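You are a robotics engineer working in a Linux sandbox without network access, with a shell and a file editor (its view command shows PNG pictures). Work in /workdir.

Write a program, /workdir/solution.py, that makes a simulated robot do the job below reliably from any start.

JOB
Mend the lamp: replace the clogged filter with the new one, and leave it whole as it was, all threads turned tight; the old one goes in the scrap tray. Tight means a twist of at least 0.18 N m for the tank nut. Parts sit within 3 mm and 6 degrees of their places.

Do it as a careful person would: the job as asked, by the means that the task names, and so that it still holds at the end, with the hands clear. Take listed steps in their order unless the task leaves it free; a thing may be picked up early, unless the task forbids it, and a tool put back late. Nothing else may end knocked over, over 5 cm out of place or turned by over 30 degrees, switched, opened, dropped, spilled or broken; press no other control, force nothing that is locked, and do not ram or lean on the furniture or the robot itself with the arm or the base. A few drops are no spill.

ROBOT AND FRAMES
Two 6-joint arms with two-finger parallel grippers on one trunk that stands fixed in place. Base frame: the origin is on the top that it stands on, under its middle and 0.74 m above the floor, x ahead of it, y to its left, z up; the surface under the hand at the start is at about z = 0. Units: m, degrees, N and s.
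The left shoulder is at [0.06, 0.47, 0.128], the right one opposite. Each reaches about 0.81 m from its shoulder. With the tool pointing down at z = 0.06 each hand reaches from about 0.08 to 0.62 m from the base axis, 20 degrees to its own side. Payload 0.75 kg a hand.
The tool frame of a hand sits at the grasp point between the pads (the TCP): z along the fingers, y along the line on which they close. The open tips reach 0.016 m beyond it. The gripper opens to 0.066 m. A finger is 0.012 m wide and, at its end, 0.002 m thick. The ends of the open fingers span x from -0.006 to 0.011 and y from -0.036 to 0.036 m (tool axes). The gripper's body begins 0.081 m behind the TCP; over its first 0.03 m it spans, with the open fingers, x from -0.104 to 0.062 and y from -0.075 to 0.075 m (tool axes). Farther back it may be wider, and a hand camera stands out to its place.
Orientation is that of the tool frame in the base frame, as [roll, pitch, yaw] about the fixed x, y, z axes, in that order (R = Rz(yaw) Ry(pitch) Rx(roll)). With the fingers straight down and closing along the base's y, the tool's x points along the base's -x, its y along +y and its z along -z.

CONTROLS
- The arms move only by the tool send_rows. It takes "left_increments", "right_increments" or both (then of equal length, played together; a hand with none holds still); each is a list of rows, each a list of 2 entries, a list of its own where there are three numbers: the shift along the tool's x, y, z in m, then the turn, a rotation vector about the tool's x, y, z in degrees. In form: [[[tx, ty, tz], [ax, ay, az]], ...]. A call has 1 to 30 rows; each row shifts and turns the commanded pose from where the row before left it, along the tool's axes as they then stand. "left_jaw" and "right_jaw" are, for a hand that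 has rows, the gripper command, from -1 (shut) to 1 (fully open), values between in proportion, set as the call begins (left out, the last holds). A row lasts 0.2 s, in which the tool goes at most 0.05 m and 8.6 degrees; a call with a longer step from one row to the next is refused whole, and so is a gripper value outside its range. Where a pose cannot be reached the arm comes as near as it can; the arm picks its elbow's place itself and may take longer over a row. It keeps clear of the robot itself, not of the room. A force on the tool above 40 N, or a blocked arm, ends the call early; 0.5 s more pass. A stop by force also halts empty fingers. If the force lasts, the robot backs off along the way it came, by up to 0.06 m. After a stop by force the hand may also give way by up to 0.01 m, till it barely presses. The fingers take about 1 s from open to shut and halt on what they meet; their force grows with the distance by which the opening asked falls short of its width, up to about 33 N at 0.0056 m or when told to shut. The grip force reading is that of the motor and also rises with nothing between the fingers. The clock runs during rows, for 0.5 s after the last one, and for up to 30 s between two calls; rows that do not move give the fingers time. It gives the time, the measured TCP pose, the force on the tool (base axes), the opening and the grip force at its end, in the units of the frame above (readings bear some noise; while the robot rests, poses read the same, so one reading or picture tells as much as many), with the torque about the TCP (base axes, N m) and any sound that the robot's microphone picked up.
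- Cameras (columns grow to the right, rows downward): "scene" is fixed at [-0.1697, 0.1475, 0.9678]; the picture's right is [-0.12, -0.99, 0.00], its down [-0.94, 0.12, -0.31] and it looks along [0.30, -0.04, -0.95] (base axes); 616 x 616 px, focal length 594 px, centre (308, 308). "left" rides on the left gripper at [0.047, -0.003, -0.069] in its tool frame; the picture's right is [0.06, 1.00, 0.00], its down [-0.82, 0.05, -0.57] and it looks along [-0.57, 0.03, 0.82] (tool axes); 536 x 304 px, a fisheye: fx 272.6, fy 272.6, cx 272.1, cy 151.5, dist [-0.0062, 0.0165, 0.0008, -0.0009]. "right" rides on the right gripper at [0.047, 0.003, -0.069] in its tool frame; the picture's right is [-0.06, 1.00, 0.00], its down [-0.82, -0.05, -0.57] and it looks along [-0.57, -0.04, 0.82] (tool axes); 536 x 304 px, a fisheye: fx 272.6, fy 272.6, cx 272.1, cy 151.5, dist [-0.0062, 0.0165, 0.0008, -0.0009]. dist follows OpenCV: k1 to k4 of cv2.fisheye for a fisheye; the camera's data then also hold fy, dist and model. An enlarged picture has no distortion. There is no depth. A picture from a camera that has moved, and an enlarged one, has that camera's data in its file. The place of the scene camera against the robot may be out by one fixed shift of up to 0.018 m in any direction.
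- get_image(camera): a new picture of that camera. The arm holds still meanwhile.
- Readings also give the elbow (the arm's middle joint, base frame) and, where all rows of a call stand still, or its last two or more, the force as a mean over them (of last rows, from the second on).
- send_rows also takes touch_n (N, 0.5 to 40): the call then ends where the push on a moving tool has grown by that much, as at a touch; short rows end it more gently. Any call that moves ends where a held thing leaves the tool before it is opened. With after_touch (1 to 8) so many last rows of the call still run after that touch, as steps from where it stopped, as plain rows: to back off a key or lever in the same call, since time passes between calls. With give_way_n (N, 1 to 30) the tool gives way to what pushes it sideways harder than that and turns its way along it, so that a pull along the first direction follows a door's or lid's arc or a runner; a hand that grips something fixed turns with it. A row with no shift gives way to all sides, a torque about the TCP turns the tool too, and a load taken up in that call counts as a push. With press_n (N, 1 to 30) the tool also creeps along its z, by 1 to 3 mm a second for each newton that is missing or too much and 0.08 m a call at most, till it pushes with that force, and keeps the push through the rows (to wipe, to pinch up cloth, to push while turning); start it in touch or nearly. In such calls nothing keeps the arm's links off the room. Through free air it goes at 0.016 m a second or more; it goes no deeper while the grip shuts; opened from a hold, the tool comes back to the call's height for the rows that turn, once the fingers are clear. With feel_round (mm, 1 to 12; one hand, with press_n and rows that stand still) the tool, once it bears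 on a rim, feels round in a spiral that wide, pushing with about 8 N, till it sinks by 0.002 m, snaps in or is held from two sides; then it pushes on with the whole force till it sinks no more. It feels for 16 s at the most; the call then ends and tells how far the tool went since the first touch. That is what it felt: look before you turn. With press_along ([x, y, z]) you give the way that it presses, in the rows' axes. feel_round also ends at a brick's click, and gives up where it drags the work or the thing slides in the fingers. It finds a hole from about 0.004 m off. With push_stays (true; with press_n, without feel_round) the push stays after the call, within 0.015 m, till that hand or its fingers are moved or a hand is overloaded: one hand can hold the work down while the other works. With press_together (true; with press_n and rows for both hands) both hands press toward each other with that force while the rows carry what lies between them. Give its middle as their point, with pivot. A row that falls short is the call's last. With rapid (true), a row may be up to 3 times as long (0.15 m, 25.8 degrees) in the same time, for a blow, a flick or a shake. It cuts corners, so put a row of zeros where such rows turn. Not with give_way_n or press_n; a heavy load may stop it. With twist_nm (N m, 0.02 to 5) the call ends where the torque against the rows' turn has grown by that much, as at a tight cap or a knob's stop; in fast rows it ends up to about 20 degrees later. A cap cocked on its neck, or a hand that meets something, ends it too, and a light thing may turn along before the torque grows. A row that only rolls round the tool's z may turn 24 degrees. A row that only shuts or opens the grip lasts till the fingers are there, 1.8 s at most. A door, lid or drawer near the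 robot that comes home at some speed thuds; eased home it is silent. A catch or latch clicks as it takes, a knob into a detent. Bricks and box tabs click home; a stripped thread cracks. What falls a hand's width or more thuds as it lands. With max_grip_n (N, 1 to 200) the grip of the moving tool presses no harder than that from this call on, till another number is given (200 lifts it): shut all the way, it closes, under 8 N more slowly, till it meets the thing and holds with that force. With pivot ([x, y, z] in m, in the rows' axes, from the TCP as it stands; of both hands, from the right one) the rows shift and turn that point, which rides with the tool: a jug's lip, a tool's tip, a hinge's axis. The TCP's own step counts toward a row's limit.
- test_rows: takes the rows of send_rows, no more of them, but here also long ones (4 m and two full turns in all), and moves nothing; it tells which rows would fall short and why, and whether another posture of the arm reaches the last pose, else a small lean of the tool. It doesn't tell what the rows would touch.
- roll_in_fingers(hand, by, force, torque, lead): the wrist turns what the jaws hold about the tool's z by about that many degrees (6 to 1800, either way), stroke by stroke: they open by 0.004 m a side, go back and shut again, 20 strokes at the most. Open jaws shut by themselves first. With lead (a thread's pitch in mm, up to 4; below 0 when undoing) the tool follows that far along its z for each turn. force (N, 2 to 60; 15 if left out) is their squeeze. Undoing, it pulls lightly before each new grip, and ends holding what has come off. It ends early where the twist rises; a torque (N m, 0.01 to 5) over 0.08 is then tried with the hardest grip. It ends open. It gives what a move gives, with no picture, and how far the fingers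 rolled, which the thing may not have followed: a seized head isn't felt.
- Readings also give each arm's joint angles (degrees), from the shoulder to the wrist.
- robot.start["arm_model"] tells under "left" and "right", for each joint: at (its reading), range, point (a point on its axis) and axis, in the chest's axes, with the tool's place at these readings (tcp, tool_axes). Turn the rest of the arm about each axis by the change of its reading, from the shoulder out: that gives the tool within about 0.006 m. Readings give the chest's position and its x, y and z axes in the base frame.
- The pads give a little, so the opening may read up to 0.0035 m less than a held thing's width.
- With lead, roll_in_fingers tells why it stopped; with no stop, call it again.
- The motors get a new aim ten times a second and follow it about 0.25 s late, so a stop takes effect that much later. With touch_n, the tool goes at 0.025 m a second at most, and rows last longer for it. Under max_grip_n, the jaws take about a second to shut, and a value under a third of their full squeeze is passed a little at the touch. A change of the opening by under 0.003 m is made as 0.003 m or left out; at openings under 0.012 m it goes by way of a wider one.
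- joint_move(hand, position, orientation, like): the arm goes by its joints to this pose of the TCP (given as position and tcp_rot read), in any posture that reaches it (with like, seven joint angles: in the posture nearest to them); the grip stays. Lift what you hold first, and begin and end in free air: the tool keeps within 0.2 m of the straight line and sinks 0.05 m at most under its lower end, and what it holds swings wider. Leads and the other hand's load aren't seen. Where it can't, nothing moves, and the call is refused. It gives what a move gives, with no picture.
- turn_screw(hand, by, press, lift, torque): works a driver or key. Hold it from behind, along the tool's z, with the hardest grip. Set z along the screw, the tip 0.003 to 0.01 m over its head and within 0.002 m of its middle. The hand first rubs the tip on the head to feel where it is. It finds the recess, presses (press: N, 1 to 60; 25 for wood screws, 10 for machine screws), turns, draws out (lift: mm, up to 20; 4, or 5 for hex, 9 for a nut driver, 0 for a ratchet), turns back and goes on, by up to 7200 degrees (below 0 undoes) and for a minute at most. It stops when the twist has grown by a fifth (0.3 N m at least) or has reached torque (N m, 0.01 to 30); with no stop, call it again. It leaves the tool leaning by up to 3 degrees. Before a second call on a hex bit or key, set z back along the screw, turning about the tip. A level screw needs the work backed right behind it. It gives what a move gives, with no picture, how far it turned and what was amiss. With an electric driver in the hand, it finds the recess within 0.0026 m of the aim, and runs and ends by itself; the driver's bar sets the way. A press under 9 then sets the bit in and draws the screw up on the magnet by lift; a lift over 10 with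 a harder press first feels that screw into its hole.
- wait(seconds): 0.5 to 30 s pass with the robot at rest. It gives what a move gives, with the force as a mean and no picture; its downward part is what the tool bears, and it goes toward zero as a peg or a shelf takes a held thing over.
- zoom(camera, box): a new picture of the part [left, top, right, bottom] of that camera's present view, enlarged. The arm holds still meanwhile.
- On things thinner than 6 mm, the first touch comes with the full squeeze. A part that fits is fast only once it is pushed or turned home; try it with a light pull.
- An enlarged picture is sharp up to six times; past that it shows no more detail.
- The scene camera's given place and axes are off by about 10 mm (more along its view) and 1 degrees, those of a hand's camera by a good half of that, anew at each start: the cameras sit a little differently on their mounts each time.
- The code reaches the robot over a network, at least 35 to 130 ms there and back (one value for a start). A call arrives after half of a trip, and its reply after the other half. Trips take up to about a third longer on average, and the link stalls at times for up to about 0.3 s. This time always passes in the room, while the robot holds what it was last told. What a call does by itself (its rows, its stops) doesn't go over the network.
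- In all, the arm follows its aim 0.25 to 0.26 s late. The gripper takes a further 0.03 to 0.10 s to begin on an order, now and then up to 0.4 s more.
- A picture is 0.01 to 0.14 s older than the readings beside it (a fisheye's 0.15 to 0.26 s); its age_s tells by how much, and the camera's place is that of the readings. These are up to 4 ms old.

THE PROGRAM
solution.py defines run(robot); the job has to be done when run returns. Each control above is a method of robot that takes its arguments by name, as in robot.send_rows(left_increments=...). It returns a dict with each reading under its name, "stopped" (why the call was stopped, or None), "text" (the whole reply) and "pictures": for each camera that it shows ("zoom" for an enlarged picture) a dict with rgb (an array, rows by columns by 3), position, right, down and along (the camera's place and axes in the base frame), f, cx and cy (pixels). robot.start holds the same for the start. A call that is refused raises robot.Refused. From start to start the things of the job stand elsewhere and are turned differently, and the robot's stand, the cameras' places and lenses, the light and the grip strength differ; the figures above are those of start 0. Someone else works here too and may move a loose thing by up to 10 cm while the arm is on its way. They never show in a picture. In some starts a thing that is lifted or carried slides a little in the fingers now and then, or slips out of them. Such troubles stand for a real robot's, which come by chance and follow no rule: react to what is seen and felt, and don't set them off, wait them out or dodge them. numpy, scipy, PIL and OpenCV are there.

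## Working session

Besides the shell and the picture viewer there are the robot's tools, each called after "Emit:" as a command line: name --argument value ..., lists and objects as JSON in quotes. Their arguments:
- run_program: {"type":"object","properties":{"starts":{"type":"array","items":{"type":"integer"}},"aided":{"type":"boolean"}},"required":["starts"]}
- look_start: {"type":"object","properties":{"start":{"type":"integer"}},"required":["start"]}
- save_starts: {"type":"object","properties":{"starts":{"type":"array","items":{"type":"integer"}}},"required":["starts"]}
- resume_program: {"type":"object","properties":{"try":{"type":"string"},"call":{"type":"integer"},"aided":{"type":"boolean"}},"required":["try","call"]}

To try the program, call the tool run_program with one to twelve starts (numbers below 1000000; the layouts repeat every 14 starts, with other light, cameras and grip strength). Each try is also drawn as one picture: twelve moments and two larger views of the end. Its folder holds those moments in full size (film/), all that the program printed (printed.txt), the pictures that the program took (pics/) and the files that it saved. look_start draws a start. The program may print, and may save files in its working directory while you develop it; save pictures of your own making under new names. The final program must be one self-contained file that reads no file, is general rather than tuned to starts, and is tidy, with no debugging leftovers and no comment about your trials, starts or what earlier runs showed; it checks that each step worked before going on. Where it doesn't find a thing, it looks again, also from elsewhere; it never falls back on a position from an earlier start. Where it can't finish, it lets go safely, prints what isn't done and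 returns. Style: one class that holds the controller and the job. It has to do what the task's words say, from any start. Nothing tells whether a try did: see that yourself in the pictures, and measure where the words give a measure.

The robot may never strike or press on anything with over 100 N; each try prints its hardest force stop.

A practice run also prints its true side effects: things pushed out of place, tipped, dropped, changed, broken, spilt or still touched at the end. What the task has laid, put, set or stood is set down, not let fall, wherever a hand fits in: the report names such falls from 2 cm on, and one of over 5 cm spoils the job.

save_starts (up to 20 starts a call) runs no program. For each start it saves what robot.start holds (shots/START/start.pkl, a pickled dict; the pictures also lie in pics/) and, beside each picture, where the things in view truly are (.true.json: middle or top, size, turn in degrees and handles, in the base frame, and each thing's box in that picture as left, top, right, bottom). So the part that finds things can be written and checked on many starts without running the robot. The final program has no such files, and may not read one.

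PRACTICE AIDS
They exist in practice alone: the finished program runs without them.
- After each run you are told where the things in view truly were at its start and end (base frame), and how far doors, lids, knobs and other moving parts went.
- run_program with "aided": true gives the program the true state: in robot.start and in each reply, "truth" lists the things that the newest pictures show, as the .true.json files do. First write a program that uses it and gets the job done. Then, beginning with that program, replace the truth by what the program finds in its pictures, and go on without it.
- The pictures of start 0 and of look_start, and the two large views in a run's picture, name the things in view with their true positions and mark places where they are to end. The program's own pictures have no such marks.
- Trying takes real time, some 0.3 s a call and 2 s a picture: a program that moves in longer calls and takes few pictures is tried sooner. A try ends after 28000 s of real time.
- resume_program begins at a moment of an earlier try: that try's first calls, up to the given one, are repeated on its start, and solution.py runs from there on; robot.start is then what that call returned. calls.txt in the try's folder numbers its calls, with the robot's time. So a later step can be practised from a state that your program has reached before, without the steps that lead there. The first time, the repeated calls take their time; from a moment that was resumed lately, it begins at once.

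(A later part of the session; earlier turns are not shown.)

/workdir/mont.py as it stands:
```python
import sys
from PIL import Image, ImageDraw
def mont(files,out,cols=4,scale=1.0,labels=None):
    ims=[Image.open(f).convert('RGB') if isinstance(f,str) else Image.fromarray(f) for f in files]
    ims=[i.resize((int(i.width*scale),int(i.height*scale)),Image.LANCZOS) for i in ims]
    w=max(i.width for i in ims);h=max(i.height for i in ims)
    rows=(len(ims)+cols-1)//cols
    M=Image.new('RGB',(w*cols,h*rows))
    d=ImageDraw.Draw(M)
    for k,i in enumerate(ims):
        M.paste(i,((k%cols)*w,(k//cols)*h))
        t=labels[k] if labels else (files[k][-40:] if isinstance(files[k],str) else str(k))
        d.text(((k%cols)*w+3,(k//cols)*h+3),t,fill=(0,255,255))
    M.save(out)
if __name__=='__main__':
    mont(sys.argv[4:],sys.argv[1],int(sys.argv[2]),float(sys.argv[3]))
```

Emit:
run_program --starts '[155,156,157,158,159,160,161,162,163,164,165,167]'

```text
start 155: the program ran to its end; ended at 1392 s after 1159 calls; force stops 0; side effects: none; picture: runs/049_start155/film.png
truly, at the start (base frame, m): carbide pot middle [0.172, -0.031, 0.064], turned -85.0 degrees; filter middle [0.145, 0.126, 0.019], turned -49.0 degrees; water tank middle [0.166, -0.031, 0.079], turned -85.0 degrees; tank nut middle [0.172, -0.031, 0.125], turned -85.0 degrees; scrap tray top [0.321, 0.165, 0.004], turned -101.0 degrees; carbide lamp leaflet middle [0.394, -0.153, 0.133], turned -79.0 degrees; scrap tray middle [0.321, 0.165, 0.011], turned -101.0 degrees; carbide lamp parts board middle [0.099, 0.245, 0.005], turned -93.0 degrees; carbide lamp parts board middle [0.099, -0.254, 0.005], turned -101.0 degrees
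truly, at the end (base frame, m): carbide pot middle [0.172, -0.03, 0.064], turned -85.0 degrees; filter middle [0.172, -0.03, 0.059], turned -61.0 degrees; filter cup middle [0.172, -0.03, 0.064], turned 8.0 degrees; water tank middle [0.167, -0.03, 0.079], turned -85.0 degrees; tank nut middle [0.172, -0.03, 0.125], turned 35.0 degrees; clogged filter middle [0.315, 0.16, 0.015], turned -5.0 degrees; scrap tray top [0.321, 0.165, 0.004], turned -101.0 degrees; carbide lamp parts board middle [0.099, 0.245, 0.005], turned -93.0 degrees; carbide lamp parts board middle [0.099, -0.254, 0.005], turned -101.0 degrees; scrap tray middle [0.321, 0.165, 0.011], turned -101.0 degrees; carbide lamp leaflet middle [0.394, -0.153, 0.133], turned -79.0 degrees
The lamp is mended.

start 156: the program ran to its end; ended at 1484 s after 1327 calls; force stops 0; side effects: none; picture: runs/049_start156/film.png
truly, at the start (base frame, m): carbide pot middle [0.171, 0.02, 0.064], turned -95.0 degrees; filter middle [0.085, 0.22, 0.021], turned -28.0 degrees; water tank middle [0.166, 0.02, 0.079], turned -95.0 degrees; tank nut middle [0.171, 0.02, 0.125], turned -95.0 degrees; scrap tray top [0.301, 0.19, 0.004], turned -79.0 degrees; carbide lamp leaflet middle [0.429, -0.184, 0.133], turned -92.0 degrees; scrap tray middle [0.301, 0.19, 0.011], turned -79.0 degrees; carbide lamp parts board middle [0.046, -0.203, 0.005], turned -86.0 degrees; carbide lamp parts board middle [0.066, 0.231, 0.005], turned -70.0 degrees
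truly, at the end (base frame, m): carbide pot middle [0.172, 0.018, 0.064], turned -97.0 degrees; filter middle [0.172, 0.018, 0.059], turned 29.0 degrees; water tank middle [0.166, 0.019, 0.079], turned -95.0 degrees; tank nut middle [0.172, 0.018, 0.125], turned -83.0 degrees; clogged filter middle [0.291, 0.184, 0.015], turned -160.0 degrees; scrap tray top [0.301, 0.19, 0.004], turned -79.0 degrees; carbide lamp parts board middle [0.066, 0.231, 0.005], turned -70.0 degrees; carbide lamp parts board middle [0.046, -0.203, 0.005], turned -86.0 degrees; scrap tray middle [0.301, 0.19, 0.011], turned -79.0 degrees; carbide lamp leaflet middle [0.429, -0.184, 0.133], turned -92.0 degrees
The lamp is mended.

start 157: the program ran to its end; ended at 1463 s after 1251 calls; force stops 0; side effects: none; picture: runs/049_start157/film.png
truly, at the start (base frame, m): carbide pot middle [0.136, 0.006, 0.064], turned -82.0 degrees; filter middle [0.092, 0.194, 0.021], turned -60.0 degrees; water tank middle [0.131, 0.005, 0.079], turned -82.0 degrees; tank nut middle [0.136, 0.006, 0.125], turned -82.0 degrees; scrap tray top [0.319, 0.258, 0.004], turned -82.0 degrees; carbide lamp leaflet middle [0.424, -0.09, 0.133], turned -83.0 degrees; scrap tray middle [0.319, 0.258, 0.011], turned -82.0 degrees; carbide lamp parts board middle [0.095, -0.187, 0.005], turned -85.0 degrees; carbide lamp parts board middle [0.101, 0.226, 0.005], turned -98.0 degrees
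truly, at the end (base frame, m): carbide pot middle [0.137, 0.005, 0.064], turned -82.0 degrees; filter middle [0.136, 0.005, 0.059], turned -62.0 degrees; water tank middle [0.131, 0.004, 0.079], turned -82.0 degrees; tank nut middle [0.137, 0.005, 0.125], turned -60.0 degrees; clogged filter middle [0.314, 0.253, 0.015], turned -71.0 degrees; scrap tray top [0.319, 0.258, 0.004], turned -82.0 degrees; carbide lamp parts board middle [0.101, 0.226, 0.005], turned -98.0 degrees; carbide lamp parts board middle [0.095, -0.187, 0.005], turned -85.0 degrees; scrap tray middle [0.319, 0.258, 0.011], turned -82.0 degrees; carbide lamp leaflet middle [0.424, -0.09, 0.133], turned -83.0 degrees
Setback: the tank slipped out of the fingers.
The lamp is mended.

start 158: the program ran to its end; ended at 1496 s after 1283 calls; force stops 0; side effects: none; picture: runs/049_start158/film.png
truly, at the start (base frame, m): carbide pot middle [0.169, 0.006, 0.064], turned -22.0 degrees; filter middle [0.053, 0.131, 0.018], turned 35.0 degrees; water tank middle [0.167, 0.001, 0.079], turned -22.0 degrees; tank nut middle [0.169, 0.006, 0.125], turned -22.0 degrees; scrap tray top [0.32, 0.18, 0.004], turned -104.0 degrees; carbide lamp leaflet middle [0.369, -0.144, 0.133], turned -93.0 degrees; scrap tray middle [0.32, 0.18, 0.011], turned -104.0 degrees; carbide lamp parts board middle [0.085, 0.25, 0.005], turned -90.0 degrees; carbide lamp parts board middle [0.092, -0.25, 0.005], turned -91.0 degrees
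truly, at the end (base frame, m): carbide pot middle [0.169, 0.006, 0.064], turned -23.0 degrees; filter middle [0.169, 0.006, 0.059], turned -118.0 degrees; filter cup middle [0.169, 0.007, 0.064], turned -22.0 degrees; water tank middle [0.167, 0.002, 0.079], turned -22.0 degrees; tank nut middle [0.169, 0.006, 0.125], turned -1.0 degrees; clogged filter middle [0.309, 0.181, 0.015], turned 40.0 degrees; scrap tray top [0.32, 0.18, 0.004], turned -104.0 degrees; carbide lamp parts board middle [0.085, 0.25, 0.005], turned -90.0 degrees; carbide lamp parts board middle [0.092, -0.25, 0.005], turned -91.0 degrees; carbide lamp leaflet middle [0.369, -0.144, 0.133], turned -93.0 degrees; scrap tray middle [0.32, 0.18, 0.011], turned -104.0 degrees
The lamp is mended.

start 159: the program ran to its end; ended at 1385 s after 1167 calls; force stops 0; side effects: none; picture: runs/049_start159/film.png
truly, at the start (base frame, m): carbide pot middle [0.156, -0.057, 0.064], turned -87.0 degrees; filter middle [0.013, 0.145, 0.021], turned 134.0 degrees; water tank middle [0.151, -0.057, 0.079], turned -87.0 degrees; tank nut middle [0.156, -0.057, 0.125], turned -87.0 degrees; scrap tray top [0.246, 0.193, 0.004], turned -89.0 degrees; carbide lamp leaflet middle [0.328, -0.187, 0.133], turned -88.0 degrees; scrap tray middle [0.246, 0.193, 0.011], turned -89.0 degrees; carbide lamp parts board middle [0.06, -0.242, 0.005], turned -86.0 degrees; carbide lamp parts board middle [0.017, 0.2, 0.005], turned -86.0 degrees
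truly, at the end (base frame, m): carbide pot middle [0.156, -0.056, 0.064], turned -86.0 degrees; filter middle [0.155, -0.056, 0.059], turned 135.0 degrees; filter cup middle [0.156, -0.056, 0.064], turned -86.0 degrees; water tank middle [0.15, -0.057, 0.079], turned -86.0 degrees; tank nut middle [0.156, -0.056, 0.125], turned 35.0 degrees; clogged filter middle [0.248, 0.192, 0.015], turned -70.0 degrees; scrap tray top [0.246, 0.193, 0.004], turned -89.0 degrees; carbide lamp parts board middle [0.06, -0.242, 0.005], turned -86.0 degrees; carbide lamp parts board middle [0.017, 0.2, 0.005], turned -86.0 degrees; carbide lamp leaflet middle [0.328, -0.187, 0.133], turned -88.0 degrees; scrap tray middle [0.246, 0.193, 0.011], turned -89.0 degrees
The lamp is mended.

start 160: the program ran to its end; ended at 1447 s after 1221 calls; force stops 0; side effects: none; picture: runs/049_start160/film.png
truly, at the start (base frame, m): carbide pot middle [0.199, -0.015, 0.064], turned -84.0 degrees; filter middle [0.079, 0.167, 0.021], turned 167.0 degrees; water tank middle [0.194, -0.016, 0.079], turned -84.0 degrees; tank nut middle [0.199, -0.015, 0.125], turned -84.0 degrees; scrap tray top [0.285, 0.246, 0.004], turned -96.0 degrees; carbide lamp leaflet middle [0.404, -0.136, 0.133], turned -97.0 degrees; scrap tray middle [0.285, 0.246, 0.011], turned -96.0 degrees; carbide lamp parts board middle [0.1, -0.213, 0.005], turned -102.0 degrees; carbide lamp parts board middle [0.064, 0.215, 0.005], turned -100.0 degrees
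truly, at the end (base frame, m): carbide pot middle [0.2, -0.016, 0.064], turned -85.0 degrees; filter middle [0.2, -0.016, 0.059], turned -105.0 degrees; filter cup middle [0.2, -0.016, 0.064], turned -66.0 degrees; water tank middle [0.194, -0.017, 0.079], turned -84.0 degrees; tank nut middle [0.2, -0.016, 0.125], turned 54.0 degrees; clogged filter middle [0.281, 0.248, 0.015], turned 3.0 degrees; scrap tray top [0.286, 0.246, 0.004], turned -96.0 degrees; carbide lamp parts board middle [0.064, 0.215, 0.005], turned -100.0 degrees; carbide lamp parts board middle [0.1, -0.213, 0.005], turned -102.0 degrees; scrap tray middle [0.286, 0.246, 0.011], turned -96.0 degrees; carbide lamp leaflet middle [0.404, -0.136, 0.133], turned -97.0 degrees
The lamp is mended.

start 161: the program ran to its end; ended at 556 s after 452 calls; force stops 1, the hardest at 66 N; side effects: none; picture: runs/049_start161/film.png
truly, at the start (base frame, m): carbide pot middle [0.189, -0.047, 0.064], turned -95.0 degrees; filter middle [0.038, 0.173, 0.021], turned -8.0 degrees; water tank middle [0.183, -0.047, 0.079], turned -95.0 degrees; tank nut middle [0.189, -0.047, 0.125], turned -95.0 degrees; scrap tray top [0.314, 0.174, 0.004], turned -81.0 degrees; carbide lamp leaflet middle [0.437, -0.142, 0.133], turned -85.0 degrees; scrap tray middle [0.314, 0.174, 0.011], turned -81.0 degrees; carbide lamp parts board middle [0.136, -0.229, 0.005], turned -85.0 degrees; carbide lamp parts board middle [0.065, 0.231, 0.005], turned -110.0 degrees
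truly, at the end (base frame, m): carbide pot middle [0.081, -0.25, 0.074], turned 9.0 degrees; filter middle [0.038, 0.173, 0.021], turned -8.0 degrees; water tank middle [0.082, -0.255, 0.089], turned 5.0 degrees; tank nut middle [0.081, -0.25, 0.143], turned 119.0 degrees; scrap tray top [0.314, 0.174, 0.004], turned -81.0 degrees; carbide lamp parts board middle [0.065, 0.231, 0.005], turned -110.0 degrees; carbide lamp parts board middle [0.136, -0.229, 0.005], turned -85.0 degrees; scrap tray middle [0.314, 0.174, 0.011], turned -81.0 degrees; carbide lamp leaflet middle [0.437, -0.142, 0.133], turned -85.0 degrees
Setback: the nut and the lamp are not seen as expected.
Setback: the right arm was stopped: stopped in row 7 (right hand): the force on the tool passed its limit at 66 N (the readings are from after the stop); the co
Setback: no free place for the nut is to be seen.
Setback: no free place for the nut is to be seen.
Setback: no free place for the nut is to be seen.
Setback: no free place for the nut is to be seen.
Setback: no free place for the nut is to be seen.
Setback: no free place for the nut is to be seen.
Setback: the nut slipped out of the fingers.
Not done: take the nut off; take the tank off; take the cup off; lay the clogged filter in the scrap tray; put the new filter on; put the cup back; put the tank

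start 162: the program ran to its end; ended at 1519 s after 1349 calls; force stops 0; side effects: none; picture: runs/049_start162/film.png
truly, at the start (base frame, m): carbide pot middle [0.199, 0.018, 0.064], turned -25.0 degrees; filter middle [0.028, 0.198, 0.021], turned 174.0 degrees; water tank middle [0.197, 0.013, 0.079], turned -25.0 degrees; tank nut middle [0.199, 0.018, 0.125], turned -25.0 degrees; scrap tray top [0.293, 0.214, 0.004], turned -88.0 degrees; carbide lamp leaflet middle [0.433, -0.138, 0.133], turned -83.0 degrees; scrap tray middle [0.293, 0.214, 0.011], turned -88.0 degrees; carbide lamp parts board middle [0.131, -0.243, 0.005], turned -100.0 degrees; carbide lamp parts board middle [0.069, 0.243, 0.005], turned -100.0 degrees
truly, at the end (base frame, m): carbide pot middle [0.199, 0.017, 0.064], turned -25.0 degrees; filter middle [0.2, 0.017, 0.059], turned 70.0 degrees; filter cup middle [0.199, 0.017, 0.064], turned -19.0 degrees; water tank middle [0.197, 0.012, 0.079], turned -25.0 degrees; tank nut middle [0.199, 0.017, 0.125], turned 111.0 degrees; clogged filter middle [0.298, 0.221, 0.015], turned 78.0 degrees; scrap tray top [0.293, 0.214, 0.004], turned -88.0 degrees; carbide lamp parts board middle [0.131, -0.243, 0.005], turned -100.0 degrees; carbide lamp parts board middle [0.069, 0.243, 0.005], turned -100.0 degrees; scrap tray middle [0.293, 0.214, 0.011], turned -88.0 degrees; carbide lamp leaflet middle [0.433, -0.138, 0.133], turned -83.0 degrees
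Setback: the cup slipped out of the fingers.
The lamp is mended.

start 163: the program ran to its end; ended at 1443 s after 1258 calls; force stops 0; side effects: none; picture: runs/049_start163/film.png
truly, at the start (base frame, m): carbide pot middle [0.133, -0.013, 0.064], turned -68.0 degrees; filter middle [0.105, 0.133, 0.021], turned 114.0 degrees; water tank middle [0.128, -0.015, 0.079], turned -68.0 degrees; tank nut middle [0.133, -0.013, 0.125], turned -68.0 degrees; scrap tray top [0.314, 0.204, 0.004], turned -109.0 degrees; carbide lamp leaflet middle [0.418, -0.173, 0.133], turned -86.0 degrees; scrap tray middle [0.314, 0.204, 0.011], turned -109.0 degrees; carbide lamp parts board middle [0.146, -0.23, 0.005], turned -99.0 degrees; carbide lamp parts board middle [0.088, 0.2, 0.005], turned -78.0 degrees
truly, at the end (base frame, m): carbide pot middle [0.132, -0.014, 0.064], turned -68.0 degrees; filter middle [0.132, -0.014, 0.059], turned 111.0 degrees; filter cup middle [0.132, -0.014, 0.064], turned -38.0 degrees; water tank middle [0.127, -0.016, 0.079], turned -68.0 degrees; tank nut middle [0.132, -0.014, 0.125], turned 63.0 degrees; clogged filter middle [0.322, 0.204, 0.015], turned -81.0 degrees; scrap tray top [0.314, 0.204, 0.004], turned -109.0 degrees; carbide lamp parts board middle [0.088, 0.2, 0.005], turned -78.0 degrees; carbide lamp parts board middle [0.146, -0.23, 0.005], turned -99.0 degrees; scrap tray middle [0.314, 0.204, 0.011], turned -109.0 degrees; carbide lamp leaflet middle [0.418, -0.173, 0.133], turned -86.0 degrees
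Setback: the cup is not where it was.
The lamp is mended.

start 164: the program ran to its end; ended at 1089 s after 599 calls; force stops 0; side effects: none; picture: runs/049_start164/film.png
truly, at the start (base frame, m): carbide pot middle [0.175, 0.055, 0.064], turned -62.0 degrees; filter middle [0.004, 0.246, 0.021], turned 142.0 degrees; water tank middle [0.17, 0.053, 0.079], turned -62.0 degrees; tank nut middle [0.175, 0.055, 0.125], turned -62.0 degrees; scrap tray top [0.298, 0.208, 0.004], turned -99.0 degrees; scrap tray middle [0.298, 0.208, 0.011], turned -99.0 degrees; carbide lamp parts board middle [0.072, 0.247, 0.005], turned -89.0 degrees; carbide lamp leaflet middle [0.389, -0.145, 0.133], turned -81.0 degrees
truly, at the end (base frame, m): carbide pot middle [0.173, 0.051, 0.064], turned -59.0 degrees; filter middle [0.004, 0.246, 0.021], turned 142.0 degrees; water tank middle [0.169, 0.048, 0.079], turned -59.0 degrees; tank nut middle [0.095, -0.081, 0.014], turned -20.0 degrees; scrap tray top [0.298, 0.208, 0.004], turned -99.0 degrees; carbide lamp parts board middle [0.073, -0.208, 0.005], turned -110.0 degrees; carbide lamp parts board middle [0.072, 0.247, 0.005], turned -89.0 degrees; carbide lamp leaflet middle [0.389, -0.145, 0.133], turned -81.0 degrees; scrap tray middle [0.298, 0.208, 0.011], turned -99.0 degrees
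Setback: the nut slipped out of the fingers.
Setback: the nut is not where it was.
Setback: the nut is not where it was.
Setback: the nut is not where it was.
Setback: the nut is not where it was.
Setback: the nut is not where it was.
Not done: take the nut off; take the tank off; take the cup off; lay the clogged filter in the scrap tray; put the new filter on; put the cup back; put the tank

start 165: the program ran to its end; ended at 1412 s after 1267 calls; force stops 0; side effects: none; picture: runs/049_start165/film.png
truly, at the start (base frame, m): carbide pot middle [0.115, -0.058, 0.064], turned -102.0 degrees; filter middle [0.148, 0.139, 0.021], turned -145.0 degrees; water tank middle [0.11, -0.057, 0.079], turned -102.0 degrees; tank nut middle [0.115, -0.058, 0.125], turned -102.0 degrees; scrap tray top [0.349, 0.203, 0.004], turned -119.0 degrees; carbide lamp leaflet middle [0.488, -0.143, 0.133], turned -83.0 degrees; scrap tray middle [0.349, 0.203, 0.011], turned -119.0 degrees; carbide lamp parts board middle [0.196, -0.254, 0.005], turned -98.0 degrees; carbide lamp parts board middle [0.107, 0.21, 0.005], turned -89.0 degrees
truly, at the end (base frame, m): carbide pot middle [0.115, -0.06, 0.064], turned -102.0 degrees; filter middle [0.115, -0.06, 0.059], turned -142.0 degrees; filter cup middle [0.115, -0.06, 0.064], turned -100.0 degrees; water tank middle [0.11, -0.059, 0.079], turned -102.0 degrees; tank nut middle [0.115, -0.06, 0.125], turned 37.0 degrees; clogged filter middle [0.347, 0.203, 0.015], turned -130.0 degrees; scrap tray top [0.349, 0.203, 0.004], turned -119.0 degrees; carbide lamp parts board middle [0.107, 0.21, 0.005], turned -89.0 degrees; carbide lamp parts board middle [0.196, -0.254, 0.005], turned -98.0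 degrees; scrap tray middle [0.349, 0.203, 0.011], turned -119.0 degrees; carbide lamp leaflet middle [0.488, -0.143, 0.133], turned -83.0 degrees
The lamp is mended.

start 167: the program ran to its end; ended at 1669 s after 1571 calls; force stops 0; side effects: none; picture: runs/049_start167/film.png
truly, at the start (base frame, m): carbide pot middle [0.103, 0.067, 0.064], turned -92.0 degrees; filter middle [0.036, 0.231, 0.021], turned -128.0 degrees; water tank middle [0.098, 0.067, 0.079], turned -92.0 degrees; tank nut middle [0.103, 0.067, 0.125], turned -92.0 degrees; scrap tray top [0.301, 0.179, 0.004], turned -90.0 degrees; scrap tray middle [0.301, 0.179, 0.011], turned -90.0 degrees; carbide lamp leaflet middle [0.408, -0.151, 0.133], turned -85.0 degrees; carbide lamp parts board middle [0.093, 0.249, 0.005], turned -88.0 degrees; carbide lamp parts board middle [0.119, -0.222, 0.005], turned -113.0 degrees
truly, at the end (base frame, m): carbide pot middle [0.102, 0.067, 0.064], turned -92.0 degrees; filter middle [0.102, 0.067, 0.059], turned -102.0 degrees; filter cup middle [0.102, 0.067, 0.064], turned -95.0 degrees; water tank middle [0.097, 0.067, 0.079], turned -92.0 degrees; tank nut middle [0.102, 0.067, 0.125], turned 32.0 degrees; clogged filter middle [0.294, 0.181, 0.015], turned -123.0 degrees; scrap tray top [0.301, 0.179, 0.004], turned -90.0 degrees; carbide lamp parts board middle [0.119, -0.222, 0.005], turned -113.0 degrees; carbide lamp parts board middle [0.093, 0.249, 0.005], turned -88.0 degrees; scrap tray middle [0.301, 0.179, 0.011], turned -90.0 degrees; carbide lamp leaflet middle [0.408, -0.151, 0.133], turned -85.0 degrees
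The lamp is mended.
```

```bash
cd /workdir && grep -n "stroke\|  M \|Setback\|TEXT\|lost" runs/049_start161/log.txt | cut -c1-190 | sed -n 12,60p; echo; grep -B14 -A12 -m1 "Setback" runs/049_start161/log.txt | cut -c1-170
```

```text
93:231 stroke r p [186.8 -45.6 142.4] F [-1.6 -2.5  9.4] Tz -0.04 w 26.2 g 33 121.65 -0.03 
96:239 stroke r p [186.7 -45.9 142.8] F [ 1.   1.9 13. ] Tz -0.08 w 26.2 g 33 122.01 -0.08 
101:250 stroke r p [186.7 -45.8 144.3] F [-2.3 -5.5  3.8] Tz -0.04 w 26.2 g 33 122.41 -0.05 
106:261 stroke r p [187.5 -46.5 147.3] F [-3.  -6.2  1.6] Tz -0.06 w 26.5 g 33 123.05 -0.08 
113:275 stroke r p [186.5 -46.  146.6] F [0.9 4.2 6.9] Tz -0.05 w 26.2 g 33 123.25 -0.05 
118:286 stroke r p [186.3 -45.8 146.5] F [ 2.5 11.5 12.5] Tz -0.04 w 26.2 g 33 123.68 -0.04 
125:300 stroke r p [185.7 -46.4 147.8] F [ 1.7  6.5 16.7] Tz -0.06 w 26.2 g 33 124.1 -0.05 
128:308 stroke r p [185.2 -46.9 146.6] F [ 1.6  6.7 13.4] Tz -0.08 w 26.2 g 33 124.51 -0.08 
132:312   M [ -0.1  -0.2 125.2] [-0.5  0.1] [-4.1 -1.5  0.3] Fz 3 
136:316   M [  3.1  -2.2 125.7] [0.3 0.6] [-4.  -1.6  0.8] Fz -8 
145:333 stroke r p [179.  -48.2 146.2] F [-2.5 -5.3 -0.4] Tz 0.10 w 26.2 g 33 124.73 0.09 stopped in row 3 (
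149:337   M [  4.8  -2.1 124.1] [-1.2  0.9] [-10.8  -2.9   0.7] Fz 0 
151:340 n73 lost r | 0.38 [174.6 -45.2   6.8] t[0. 0.] | 0.70 [175.1 -45.8 130.7] t[ 1.2 -0.5]
153:342   M [ -8.    3.3 125.6] [0.3 0.2] [-4.  -1.1  6. ] Fz -17 
155:343 n76 lost r | 0.23 [178.7 -45.6   4. ] t[0. 0.] | 0.70 [175.1 -45.7 130.7] t[ 1.2 -0.6]
156:344 n77 lost l | 0.17 [189.8 -48.6  11. ] t[ 0.5 -0.3] | 0.44 [180.7 -43.6 137.9] t[2.  0.3]
157:Setback: the nut and the lamp are not seen as expected.
159:350 TEXT stops so far: 1, the hardest at 66 N; stopped in row 7 (right hand): the force on the tool passed its limit at 66 N (the readings are from after the stop); the commanded pose is
160:Setback: the right arm was stopped: stopped in row 7 (right hand): the force on the tool passed its limit at 66 N (the readings are from after the stop); the commanded pose is now the me
162:351 TEXT stops so far: 1, the hardest at 66 N
163:352 TEXT stops so far: 1, the hardest at 66 N
164:353 TEXT stops so far: 1, the hardest at 66 N
165:354 TEXT stops so far: 1, the hardest at 66 N
166:357 TEXT stops so far: 1, the hardest at 66 N
167:360 TEXT stops so far: 1, the hardest at 66 N
168:363 TEXT stops so far: 1, the hardest at 66 N
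170:366 TEXT stops so far: 1, the hardest at 66 N
172:Setback: no free place for the nut is to be seen.
174:369 TEXT stops so far: 1, the hardest at 66 N
175:370 TEXT stops so far: 1, the hardest at 66 N
176:373 TEXT stops so far: 1, the hardest at 66 N
177:376 TEXT stops so far: 1, the hardest at 66 N
178:379 TEXT stops so far: 1, the hardest at 66 N
180:382 TEXT stops so far: 1, the hardest at 66 N
182:Setback: no free place for the nut is to be seen.
184:385 TEXT stops so far: 1, the hardest at 66 N
185:386 TEXT stops so far: 1, the hardest at 66 N
186:389 TEXT stops so far: 1, the hardest at 66 N
187:392 TEXT stops so far: 1, the hardest at 66 N
188:395 TEXT stops so far: 1, the hardest at 66 N
190:398 TEXT stops so far: 1, the hardest at 66 N
192:Setback: no free place for the nut is to be seen.
194:401 TEXT stops so far: 1, the hardest at 66 N
195:402 TEXT stops so far: 1, the hardest at 66 N
196:405 TEXT stops so far: 1, the hardest at 66 N
197:408 TEXT stops so far: 1, the hardest at 66 N
198:411 TEXT stops so far: 1, the hardest at 66 N
200:414 TEXT stops so far: 1, the hardest at 66 N
202:Setback: no free place for the nut is to be seen.

330 n68 track r | 0.54 [180.2 -47.1   0.5] t[0.2 0. ] | 0.72 [180.1 -47.3 125.3] t[0.2 0. ]
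   miss [ 0.3  0.6 -0.1] 0.46
333 stroke r p [179.  -48.2 146.2] F [-2.5 -5.3 -0.4] Tz 0.10 w 26.2 g 33 124.73 0.09 stopped in row 3 (
336 n69 hold r | 0.68 [178.8 -47.9 125.4] t[ 0.1 -0. ] [ 0.3 -0.4  0.9]
336 n70 w 0.52 0.68 [  0.   -0.4 124.5] [ 0.1 -0. ]
337 n71 w 0.58 0.33 [  7.4   3.4 125.2] [-2.2 -1.5]
337   M [  4.8  -2.1 124.1] [-1.2  0.9] [-10.8  -2.9   0.7] Fz 0 
340 n72 hold r | 0.70 [175.1 -45.8 130.7] t[ 1.2 -0.5] [ 0.  0. -0.]
340 n73 lost r | 0.38 [174.6 -45.2   6.8] t[0. 0.] | 0.70 [175.1 -45.8 130.7] t[ 1.2 -0.5]
342 n74 w 0.27 0.55 [-10.4  -0.1 125.2] [0.6 0.1]
342   M [ -8.    3.3 125.6] [0.3 0.2] [-4.  -1.1  6. ] Fz -17 
343 n75 hold r | 0.70 [175.1 -45.7 130.7] t[ 1.2 -0.6] [-0.  0.  0.]
343 n76 lost r | 0.23 [178.7 -45.6   4. ] t[0. 0.] | 0.70 [175.1 -45.7 130.7] t[ 1.2 -0.6]
344 n77 lost l | 0.17 [189.8 -48.6  11. ] t[ 0.5 -0.3] | 0.44 [180.7 -43.6 137.9] t[2.  0.3]
Setback: the nut and the lamp are not seen as expected.
344 RECOVER  [('left', array([236.4, 119.9, 145.5])), ('right', array([175.8, -46.1, 151.6]))]
350 TEXT stops so far: 1, the hardest at 66 N; stopped in row 7 (right hand): the force on the tool passed its limit at 66 N (the readings are from after the stop); the c
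Setback: the right arm was stopped: stopped in row 7 (right hand): the force on the tool passed its limit at 66 N (the readings are from after the stop); the commanded po
350 RECOVER  [('left', array([120.4, 240.1, 238. ])), ('right', array([ 130.4, -239.7,  144.4]))]
351 TEXT stops so far: 1, the hardest at 66 N
352 TEXT stops so far: 1, the hardest at 66 N
353 TEXT stops so far: 1, the hardest at 66 N
354 TEXT stops so far: 1, the hardest at 66 N
357 TEXT stops so far: 1, the hardest at 66 N
360 TEXT stops so far: 1, the hardest at 66 N
363 TEXT stops so far: 1, the hardest at 66 N
365 n78 recognise l | 0.15 [191.1 -77.4   8.1] t[0.9 0.9] lamp 0.15
```

```bash
cd /workdir && sed -n 124,146p runs/049_start161/log.txt | cut -c1-150; python3 mont.py m1.png 4 0.62 runs/049_start161/n06[13]_*.jpg runs/049_start161/n07[0134]_*.jpg runs/049_start161/n07[67]_*.jpg; grep -n "def stroke" -A62 src/f_hold.py | grep -v note
```

```text
   miss [-0.3 -0.1 -1.5] 0.65
300 stroke r p [185.7 -46.4 147.8] F [ 1.7  6.5 16.7] Tz -0.06 w 26.2 g 33 124.1 -0.05 
305 n58 track r | 0.53 [185.3 -47.6   0.9] t[0.1 0.2] | 0.72 [185.5 -47.5 125.4] t[0.1 0.1]
   miss [0.3 0.2 0.2] 0.54
308 stroke r p [185.2 -46.9 146.6] F [ 1.6  6.7 13.4] Tz -0.08 w 26.2 g 33 124.51 -0.08 
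311 n59 hold r | 0.70 [185.6 -46.8 125.6] t[-0.3  0.1] [-0.1 -0.3  0.3]
311 n60 w 0.53 0.70 [ -0.1   0.1 124.6] [-0.3  0.1]
312 n61 w 0.56 0.47 [  0.6   2.2 125.5] [-0.7 -0.1]
312   M [ -0.1  -0.2 125.2] [-0.5  0.1] [-4.1 -1.5  0.3] Fz 3 
315 n62 hold r | 0.70 [185.  -49.  126.5] t[-0.1  0.6] [ 0. -0. -0.]
315 n63 w 0.42 0.70 [ -0.3  -0.5 125.6] [-0.1  0.6]
316 n64 w 0.57 0.46 [  5.   -0.3 126.1] [ 0.6 -0.4]
316   M [  3.1  -2.2 125.7] [0.3 0.6] [-4.  -1.6  0.8] Fz -8 
321 n65 track r | 0.46 [180.3 -47.5   1. ] t[0.1 0.2] | 0.65 [180.  -47.4 125.3] t[0.1 0.1]
   miss [-1.8 -2.  -2.2] 1.49
324 n66 track r | 0.49 [180.  -47.9   0.9] t[0.3 0.5] | 0.70 [180.1 -47.1 125.5] t[0.3 0.4]
   miss [ 1.4 -1.2 -0.2] 0.88
327 n67 track r | 0.49 [180.1 -47.2   0.6] t[0.1 0.1] | 0.72 [179.9 -47.2 125.1] t[0.2 0.1]
   miss [ 0.7 -0.6 -0.2] 0.42
330 n68 track r | 0.54 [180.2 -47.1   0.5] t[0.2 0. ] | 0.72 [180.1 -47.3 125.3] t[0.2 0. ]
   miss [ 0.3  0.6 -0.1] 0.46
333 stroke r p [179.  -48.2 146.2] F [-2.5 -5.3 -0.4] Tz 0.10 w 26.2 g 33 124.73 0.09 stopped in row 3 (
336 n69 hold r | 0.68 [178.8 -47.9 125.4] t[ 0.1 -0. ] [ 0.3 -0.4  0.9]
443:    def stroke(self, hand, nut, degrees):
444-        """Grip the nut, hold the lamp down by it and turn; returns whether the nut resisted."""
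445-        self.grasp(hand, "nut", nut)
446-        relaxed = self.bear_down(hand, 0.25)
447-        stopped = self.roll(hand, degrees, 13, twist_nm=0.13)
448-        if degrees > 0 and not stopped:
449-            self.drag.append(self.twist(hand))
451-        self.ease_off(hand, relaxed)
452-        return bool(stopped)
453-
454-    def regrip(self, hand, nut, yaw):
455-        """Let go of the nut and stand ready for the next stroke."""
456-        self.release(hand)
457-        self.roll(hand, yaw_of(self.pose(hand)[1]) - yaw, 23)
458-        return self.home_in(hand, "nut", nut, yaw)
459-
460-    def nut_gap(self):
461-        return self.on_rod["nut"] - PARTS["nut"].seat
462-
463-    def comes_off(self, hand):
464-        """Try with a light pull whether the gripped nut has left its thread."""
465-        self.expect(self.on_rod["nut"], 0.001)
466-        self.watch(hand, True)
467-        height = self.misfit[2]
468-        self.steer(hand, height + 0.005)
469-        self.watch(hand, True)
470-        if self.misfit[2] > height + 0.0015:
471-            return True
472-        self.steer(hand, height)
473-        return False
474-
475-    def unscrew(self, hand):
476-        """Undo the nut until it lifts off its thread; ends holding it."""
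477-        nut, resisted = self.reach_for(hand, "nut", self.seated("nut"), STROKE[0]), True
478-        for _ in range(36):
479-            if resisted and self.nut_gap() < 0.002:
480-                self.grasp(hand, "nut", nut)
481-                relaxed = self.bear_down_with(hand, 14)
482-                self.roll(hand, -30, 5)
483-                self.ease_off(hand, relaxed)
484-                resisted = False
485-            else:
486-                resisted = self.stroke(hand, nut, STROKE[0] - STROKE[1])
487-            if self.nut_gap() > THREAD - 0.0018 and self.comes_off(hand):
488-                return
489-            nut = self.regrip(hand, nut, STROKE[0])
490-        raise Setback("the nut does not come off")
491-
492-    def run_down(self, hand, nut):
493-        """Run the nut down its thread to just above the tank; returns it, with the fingers open."""
494-        gaps = [self.nut_gap()]
495-        while len(gaps) < 7 or gaps[-7] - gaps[-1] > 0.0008:
496-            resisted = self.stroke(hand, nut, STROKE[1] - STROKE[0])
497-            nut = self.regrip(hand, nut, STROKE[1])
498-            gaps.append(self.nut_gap())
499-            if gaps[-1] < (0.002 if resisted else 0.0005):
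500-                return nut
501-        self.take_off(hand, "nut")
502-        raise Setback("the nut does not run down its thread")
503-
504-    def tighten(self, hand, nut):
505-        """A slow stroke that feels for the tank, and from there holds the lamp down and turns the nut
```

View /workdir/m1.png

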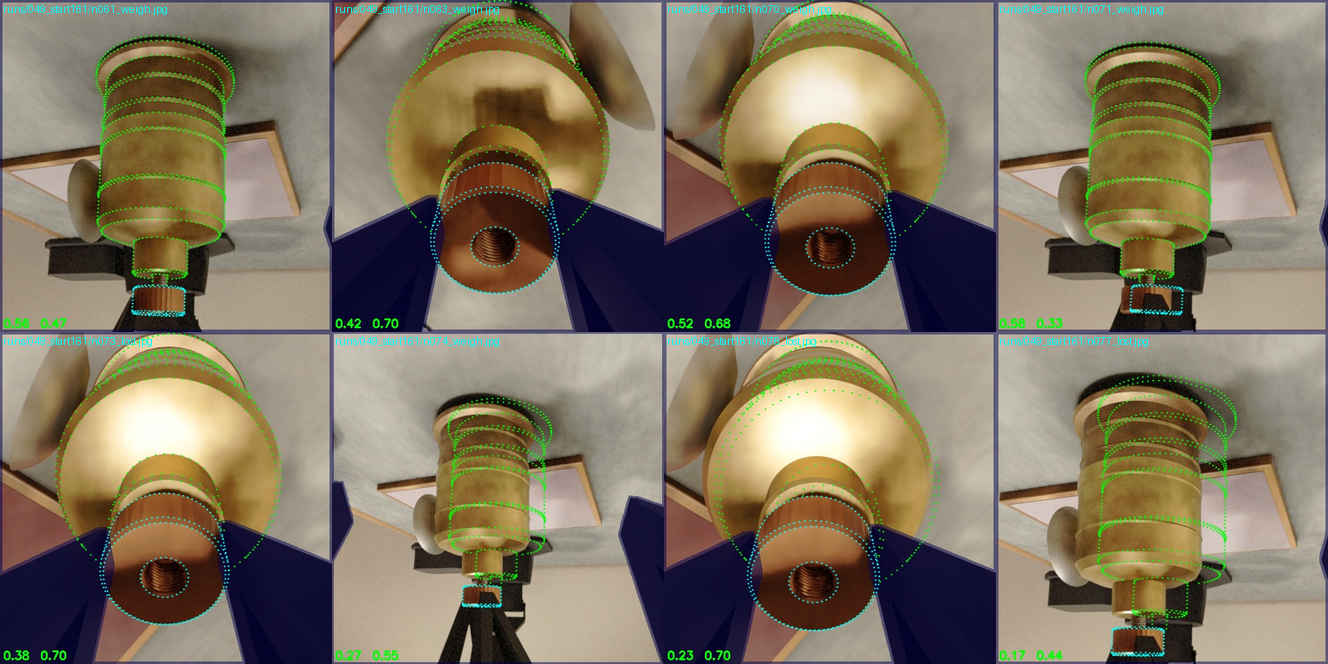

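```bash
cd /workdir && grep -B4 -A400 -m1 "slipped" runs/049_start164/log.txt | grep -v "recognise . | 0\.[0-3]" | cut -c1-170 | head -50; grep -B8 -A8 -m1 "Setback" runs/049_start163/log.txt | cut -c1-150
```

```text
346 n85 w 0.37 0.48 [  1.2   3.1 149.2] [ 0.2 -0.2]
346   M [  0.9  -0.5 149. ] [ 0.1 -0. ] [-2.8 -3.2  0.6] Fz -8 
347 n86 hold r | 0.67 [168.1  59.8 145.6] t[-0.1 -0.1] [-0. -0.  0.]
348 TEXT heard: thud; stopped in row 7 (right hand): the held thing left the tool; the commanded pose is now the measured one
Setback: the nut slipped out of the fingers.
348 RECOVER  [('left', array([183.2, 225.1, 134. ])), ('right', array([ 71.7, -80.6, 169. ]))]
360 n88 recognise r | 0.54 [ 89.6 -65.3  10.4] t[-18.9 -54.1] nut 0.93
395 n113 recognise r | 0.82 [ 88.3 -79.   14.7] t[19.5 53.9] nut 0.89
396 n114 recognise r | 0.82 [ 88.4 -79.1  14.8] t[19.6 53.9] nut 0.89
397 n115 recognise r | 0.40 [193.4  94.7  18.3] t[-10.1  29.5] nut 0.97
400 n116 recognise r | 0.60 [ 85.7 -79.   10.6] t[19. 54.] nut 0.86
407 n117 recognise r | 0.62 [ 85.5 -79.2  10.9] t[18.9 54.1] nut 0.86
413 n118 track r | 0.20 [ 84.2 -62.7  -0.4] t[0.3 0.1]
Setback: the nut is not where it was.
413 RECOVER  [('left', array([ 50.3, 219.4, 237.8])), ('right', array([ 81. , -89.7,  40.2]))]
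424 n120 recognise r | 0.60 [ 85.5 -79.1  10.8] t[19. 54.] nut 0.84
431 n121 recognise r | 0.63 [ 85.6 -78.8  10.9] t[19.  54.1] nut 0.84
437 n122 track r | 0.31 [ 98.7 -69.6   9.9] t[-50.8  26.6]
Setback: the nut is not where it was.
437 RECOVER  [('left', array([119.1, 239.5, 240.8])), ('right', array([ 80.1, -90.1,  40.7]))]
444 n123 recognise l | 0.40 [180.6  49.9  -4.7] t[-0.1 -0.2] lamp 0.98
448 n124 recognise r | 0.59 [ 85.6 -79.1  11.3] t[19. 54.] nut 0.84
455 n125 recognise r | 0.61 [ 85.7 -79.   10.5] t[19.  54.1] nut 0.86
461 n126 track r | 0.20 [ 92.7 -61.7   3.8] t[-0.5 -1.5]
Setback: the nut is not where it was.
461 RECOVER  [('left', array([121.4, 240.3, 244. ])), ('right', array([ 80.1, -91.1,  40.3]))]
472 n128 recognise r | 0.58 [ 85.3 -79.1  10.7] t[19. 54.] nut 0.86
475 n130 recognise r | 0.56 [ 79.4 -78.2  33.2] t[-18.9 -54.1] nut 0.66
476 n131 recognise r | 0.40 [ 276.9 -109.1   29.8] t[20.  -3.2] nut 0.42
484 n137 recognise r | 0.49 [ 89.4 -65.1  11.8] t[-18.9 -54.1] nut 0.92
509 n153 recognise r | 0.83 [ 88.  -79.7  14.9] t[19.5 53.9] nut 0.89
511 n155 recognise r | 0.82 [ 88.  -79.4  14.6] t[19.5 53.9] nut 0.93
516 n158 recognise r | 0.63 [ 85.5 -78.8  10.9] t[19.  54.1] nut 0.84
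523 n159 recognise r | 0.62 [ 85.5 -79.   11.1] t[18.9 54.1] nut 0.89
529 n160 track r | 0.31 [ 97.  -73.4  10.7] t[-50.5  27. ]
Setback: the nut is not where it was.
529 RECOVER  [('left', array([ 50.5, 221.6, 238.5])), ('right', array([ 79.8, -91.3,  40.9]))]
540 n162 recognise r | 0.54 [ 85.5 -78.9  11. ] t[19.  54.1] nut 0.84
543 n164 recognise r | 0.40 [ 79.9 -78.1  32.5] t[-18.9 -54. ] nut 0.46
575 n187 recognise r | 0.82 [ 88.5 -79.2  14.6] t[19.6 53.8] nut 0.93
576 n188 recognise r | 0.81 [ 88.5 -79.3  14.8] t[19.6 53.8] nut 0.91
577 n189 recognise r | 0.82 [ 88.5 -79.1  14.5] t[19.6 53.9] nut 0.89
582 n192 recognise r | 0.60 [ 85.3 -79.2  10.6] t[19. 54.] nut 0.84
589 n193 recognise r | 0.64 [ 85.5 -79.2  10.8] t[18.9 54.1] nut 0.84
595 n194 track r | 0.32 [ 98.9 -69.5   9.6] t[-50.7  26.7]
Setback: the nut is not where it was.
Not done: take the nut off; take the tank off; take the cup off; lay the clogged filter in the scrap tray; put the new filter on; put the cup back; put the tank back; tur
566 n158 hold l | 0.66 [136.5  -9.3  48.5] t[0.1 0. ] [ 0.   0.4 -0.2]
566 n159 w 0.77 0.66 [ 0.4  0.1 46.3] [0.1 0. ]
567   M [ 0.4  0.1 46.3] [0.1 0. ] [ 0.  -0.1 -0.3] Fz 6 
572 n160 recognise r | 0.61 [137.4  -9.5   8.4] t[-1.1 -1.8] lamp 0.97
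573 n161 sits r | 0.62 [137.5  -9.5   8.2] t[-1.2 -1.7] | 0.60 [135.9  -9.9  55.9] t[-1.  -1.8] 47.66 0.52
573 DONE put the new filter on 
578 n162 recognise r | 0.70 [  56.9 -260.1   10.3] t[-0.2 -0. ] cup 0.59
585 n163 track r | 0.15 [  52.5 -262.8    8.1] t[-0. -0.]
Setback: the cup is not where it was.
585 RECOVER  [('left', array([120.1, 241.3, 240. ])), ('right', array([  60. , -257.2,   58.8]))]
592 n164 recognise r | 0.60 [128.3 -16.2  -0.7] t[-1.4  0.1] lamp 0.71
595 n165 recognise r | 0.23 [  81.  -253.3   19.2] t[-27.2 -50.4] cup 0.22
597 n166 recognise r | 0.72 [  92.2 -250.     9.8] t[-0.2 -0. ] cup 0.55
600 n167 recognise r | 0.70 [  92.6 -249.2   10.4] t[-0.2 -0.2] cup 0.56
607 n168 track r | 0.71 [  94.7 -248.2    9.9] t[-0.4 -0.3]
   miss [ 0.7 -1.6 -4.8] 0.42
610 n169 track r | 0.72 [  94.8 -248.4    9.7] t[-0.5 -0.4]
```

```bash
cd /workdir && python3 mont.py m1.png 4 0.62 runs/049_start164/n113_*.jpg runs/049_start164/n117_*.jpg runs/049_start164/n118_*.jpg runs/049_start164/n122_*.jpg
```

```text
(no output)
```

View /workdir/m1.png

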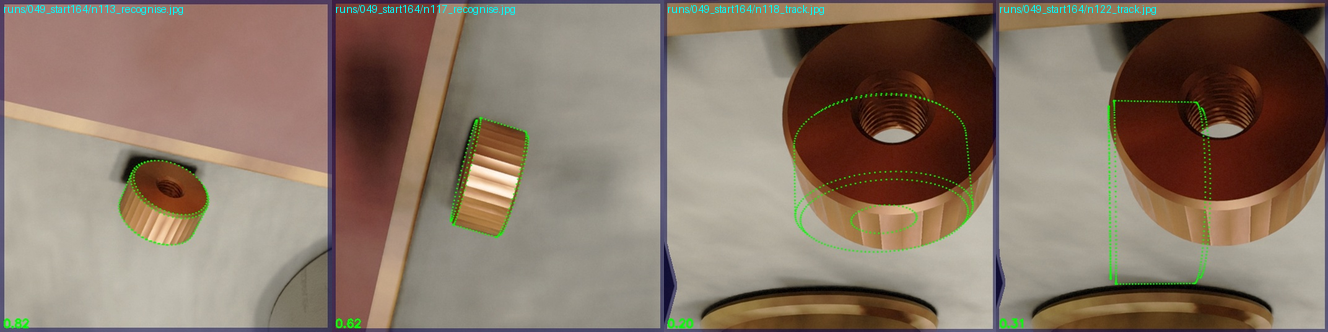

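```bash
cd /workdir && python3 - <<'E'
import glob,re,numpy as np
S={}
for d in sorted(glob.glob('runs/04[1359]_*')):
    step='start';L=open(d+'/log.txt').read().split('\n')
    for i,l in enumerate(L):
        if 'DONE' in l: step=l.split('DONE')[1].strip()[:16]
        if '  M ' in l and ' w ' in L[i-1]:
            f=lambda s:np.array([float(x) for x in re.findall(r'-?\d+\.\d*',s.split(' w ')[1])])
            two=' w ' in L[i-2]
            if two or 'hold' not in L[i-2]:
                w=f(L[i-1]);o=f(L[i-2]) if two else w*np.nan
                S.setdefault(step,[]).append((w[0],w[1],np.hypot(*(w[2:4]-o[2:4])),abs(w[2]-o[2]),int(d[-3:])))
for k,v in S.items():
    v=np.array(v);print('after',k,len(v),'lamp',np.percentile(v[:,0],[0,2,10,50]).round(2),'part',np.percentile(v[:,1],[0,2,10,50]).round(2),'dx',np.nanpercentile(v[:,3],[50,90,98,100]).round(1) if np.isfinite(v[:,3]).any() else '', 'glanced',np.isfinite(v[:,3]).mean().round(2))
    print('    ',[(int(r[4]),r[0],r[1],round(r[3],1)) for r in v.tolist() if r[3]>2.5][:14])
E
```

```text
after find the new fil 164 lamp [0.27 0.39 0.47 0.57] part [0.33 0.41 0.45 0.52] dx [0.3 0.8 3.  7.4] glanced 0.92
     [(127, 0.67, 0.57, 3.0), (161, 0.57, 0.46, 5.3), (161, 0.58, 0.33, 7.4), (162, 0.5, 0.45, 2.9), (162, 0.5, 0.51, 3.3)]
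after take the nut off 263 lamp [0.46 0.48 0.53 0.63] part [0.41 0.43 0.46 0.57] dx  glanced 0.0
     []
after take the tank of 216 lamp [0.51 0.53 0.55 0.65] part [0.44 0.46 0.5  0.61] dx [0.2 0.6 1.9 2.7] glanced 1.0
     [(119, 0.69, 0.69, 2.6), (142, 0.55, 0.7, 2.7)]
after put the new filt 438 lamp [0.53 0.55 0.58 0.68] part [0.44 0.48 0.53 0.63] dx [0.3 0.8 1.5 1.8] glanced 1.0
     []
after put the cup back 547 lamp [0.46 0.51 0.54 0.64] part [0.4  0.43 0.47 0.57] dx  glanced 0.0
     []
after turn the tank as 318 lamp [0.42 0.43 0.49 0.57] part [0.34 0.4  0.46 0.56] dx [0.2 0.6 0.9 4. ] glanced 0.9
     [(158, 0.44, 0.48, 4.0), (158, 0.43, 0.49, 3.8)]
after lay the clogged  1 lamp [0.71 0.71 0.71 0.71] part [0.37 0.37 0.37 0.37] dx  glanced 0.0
     []
```

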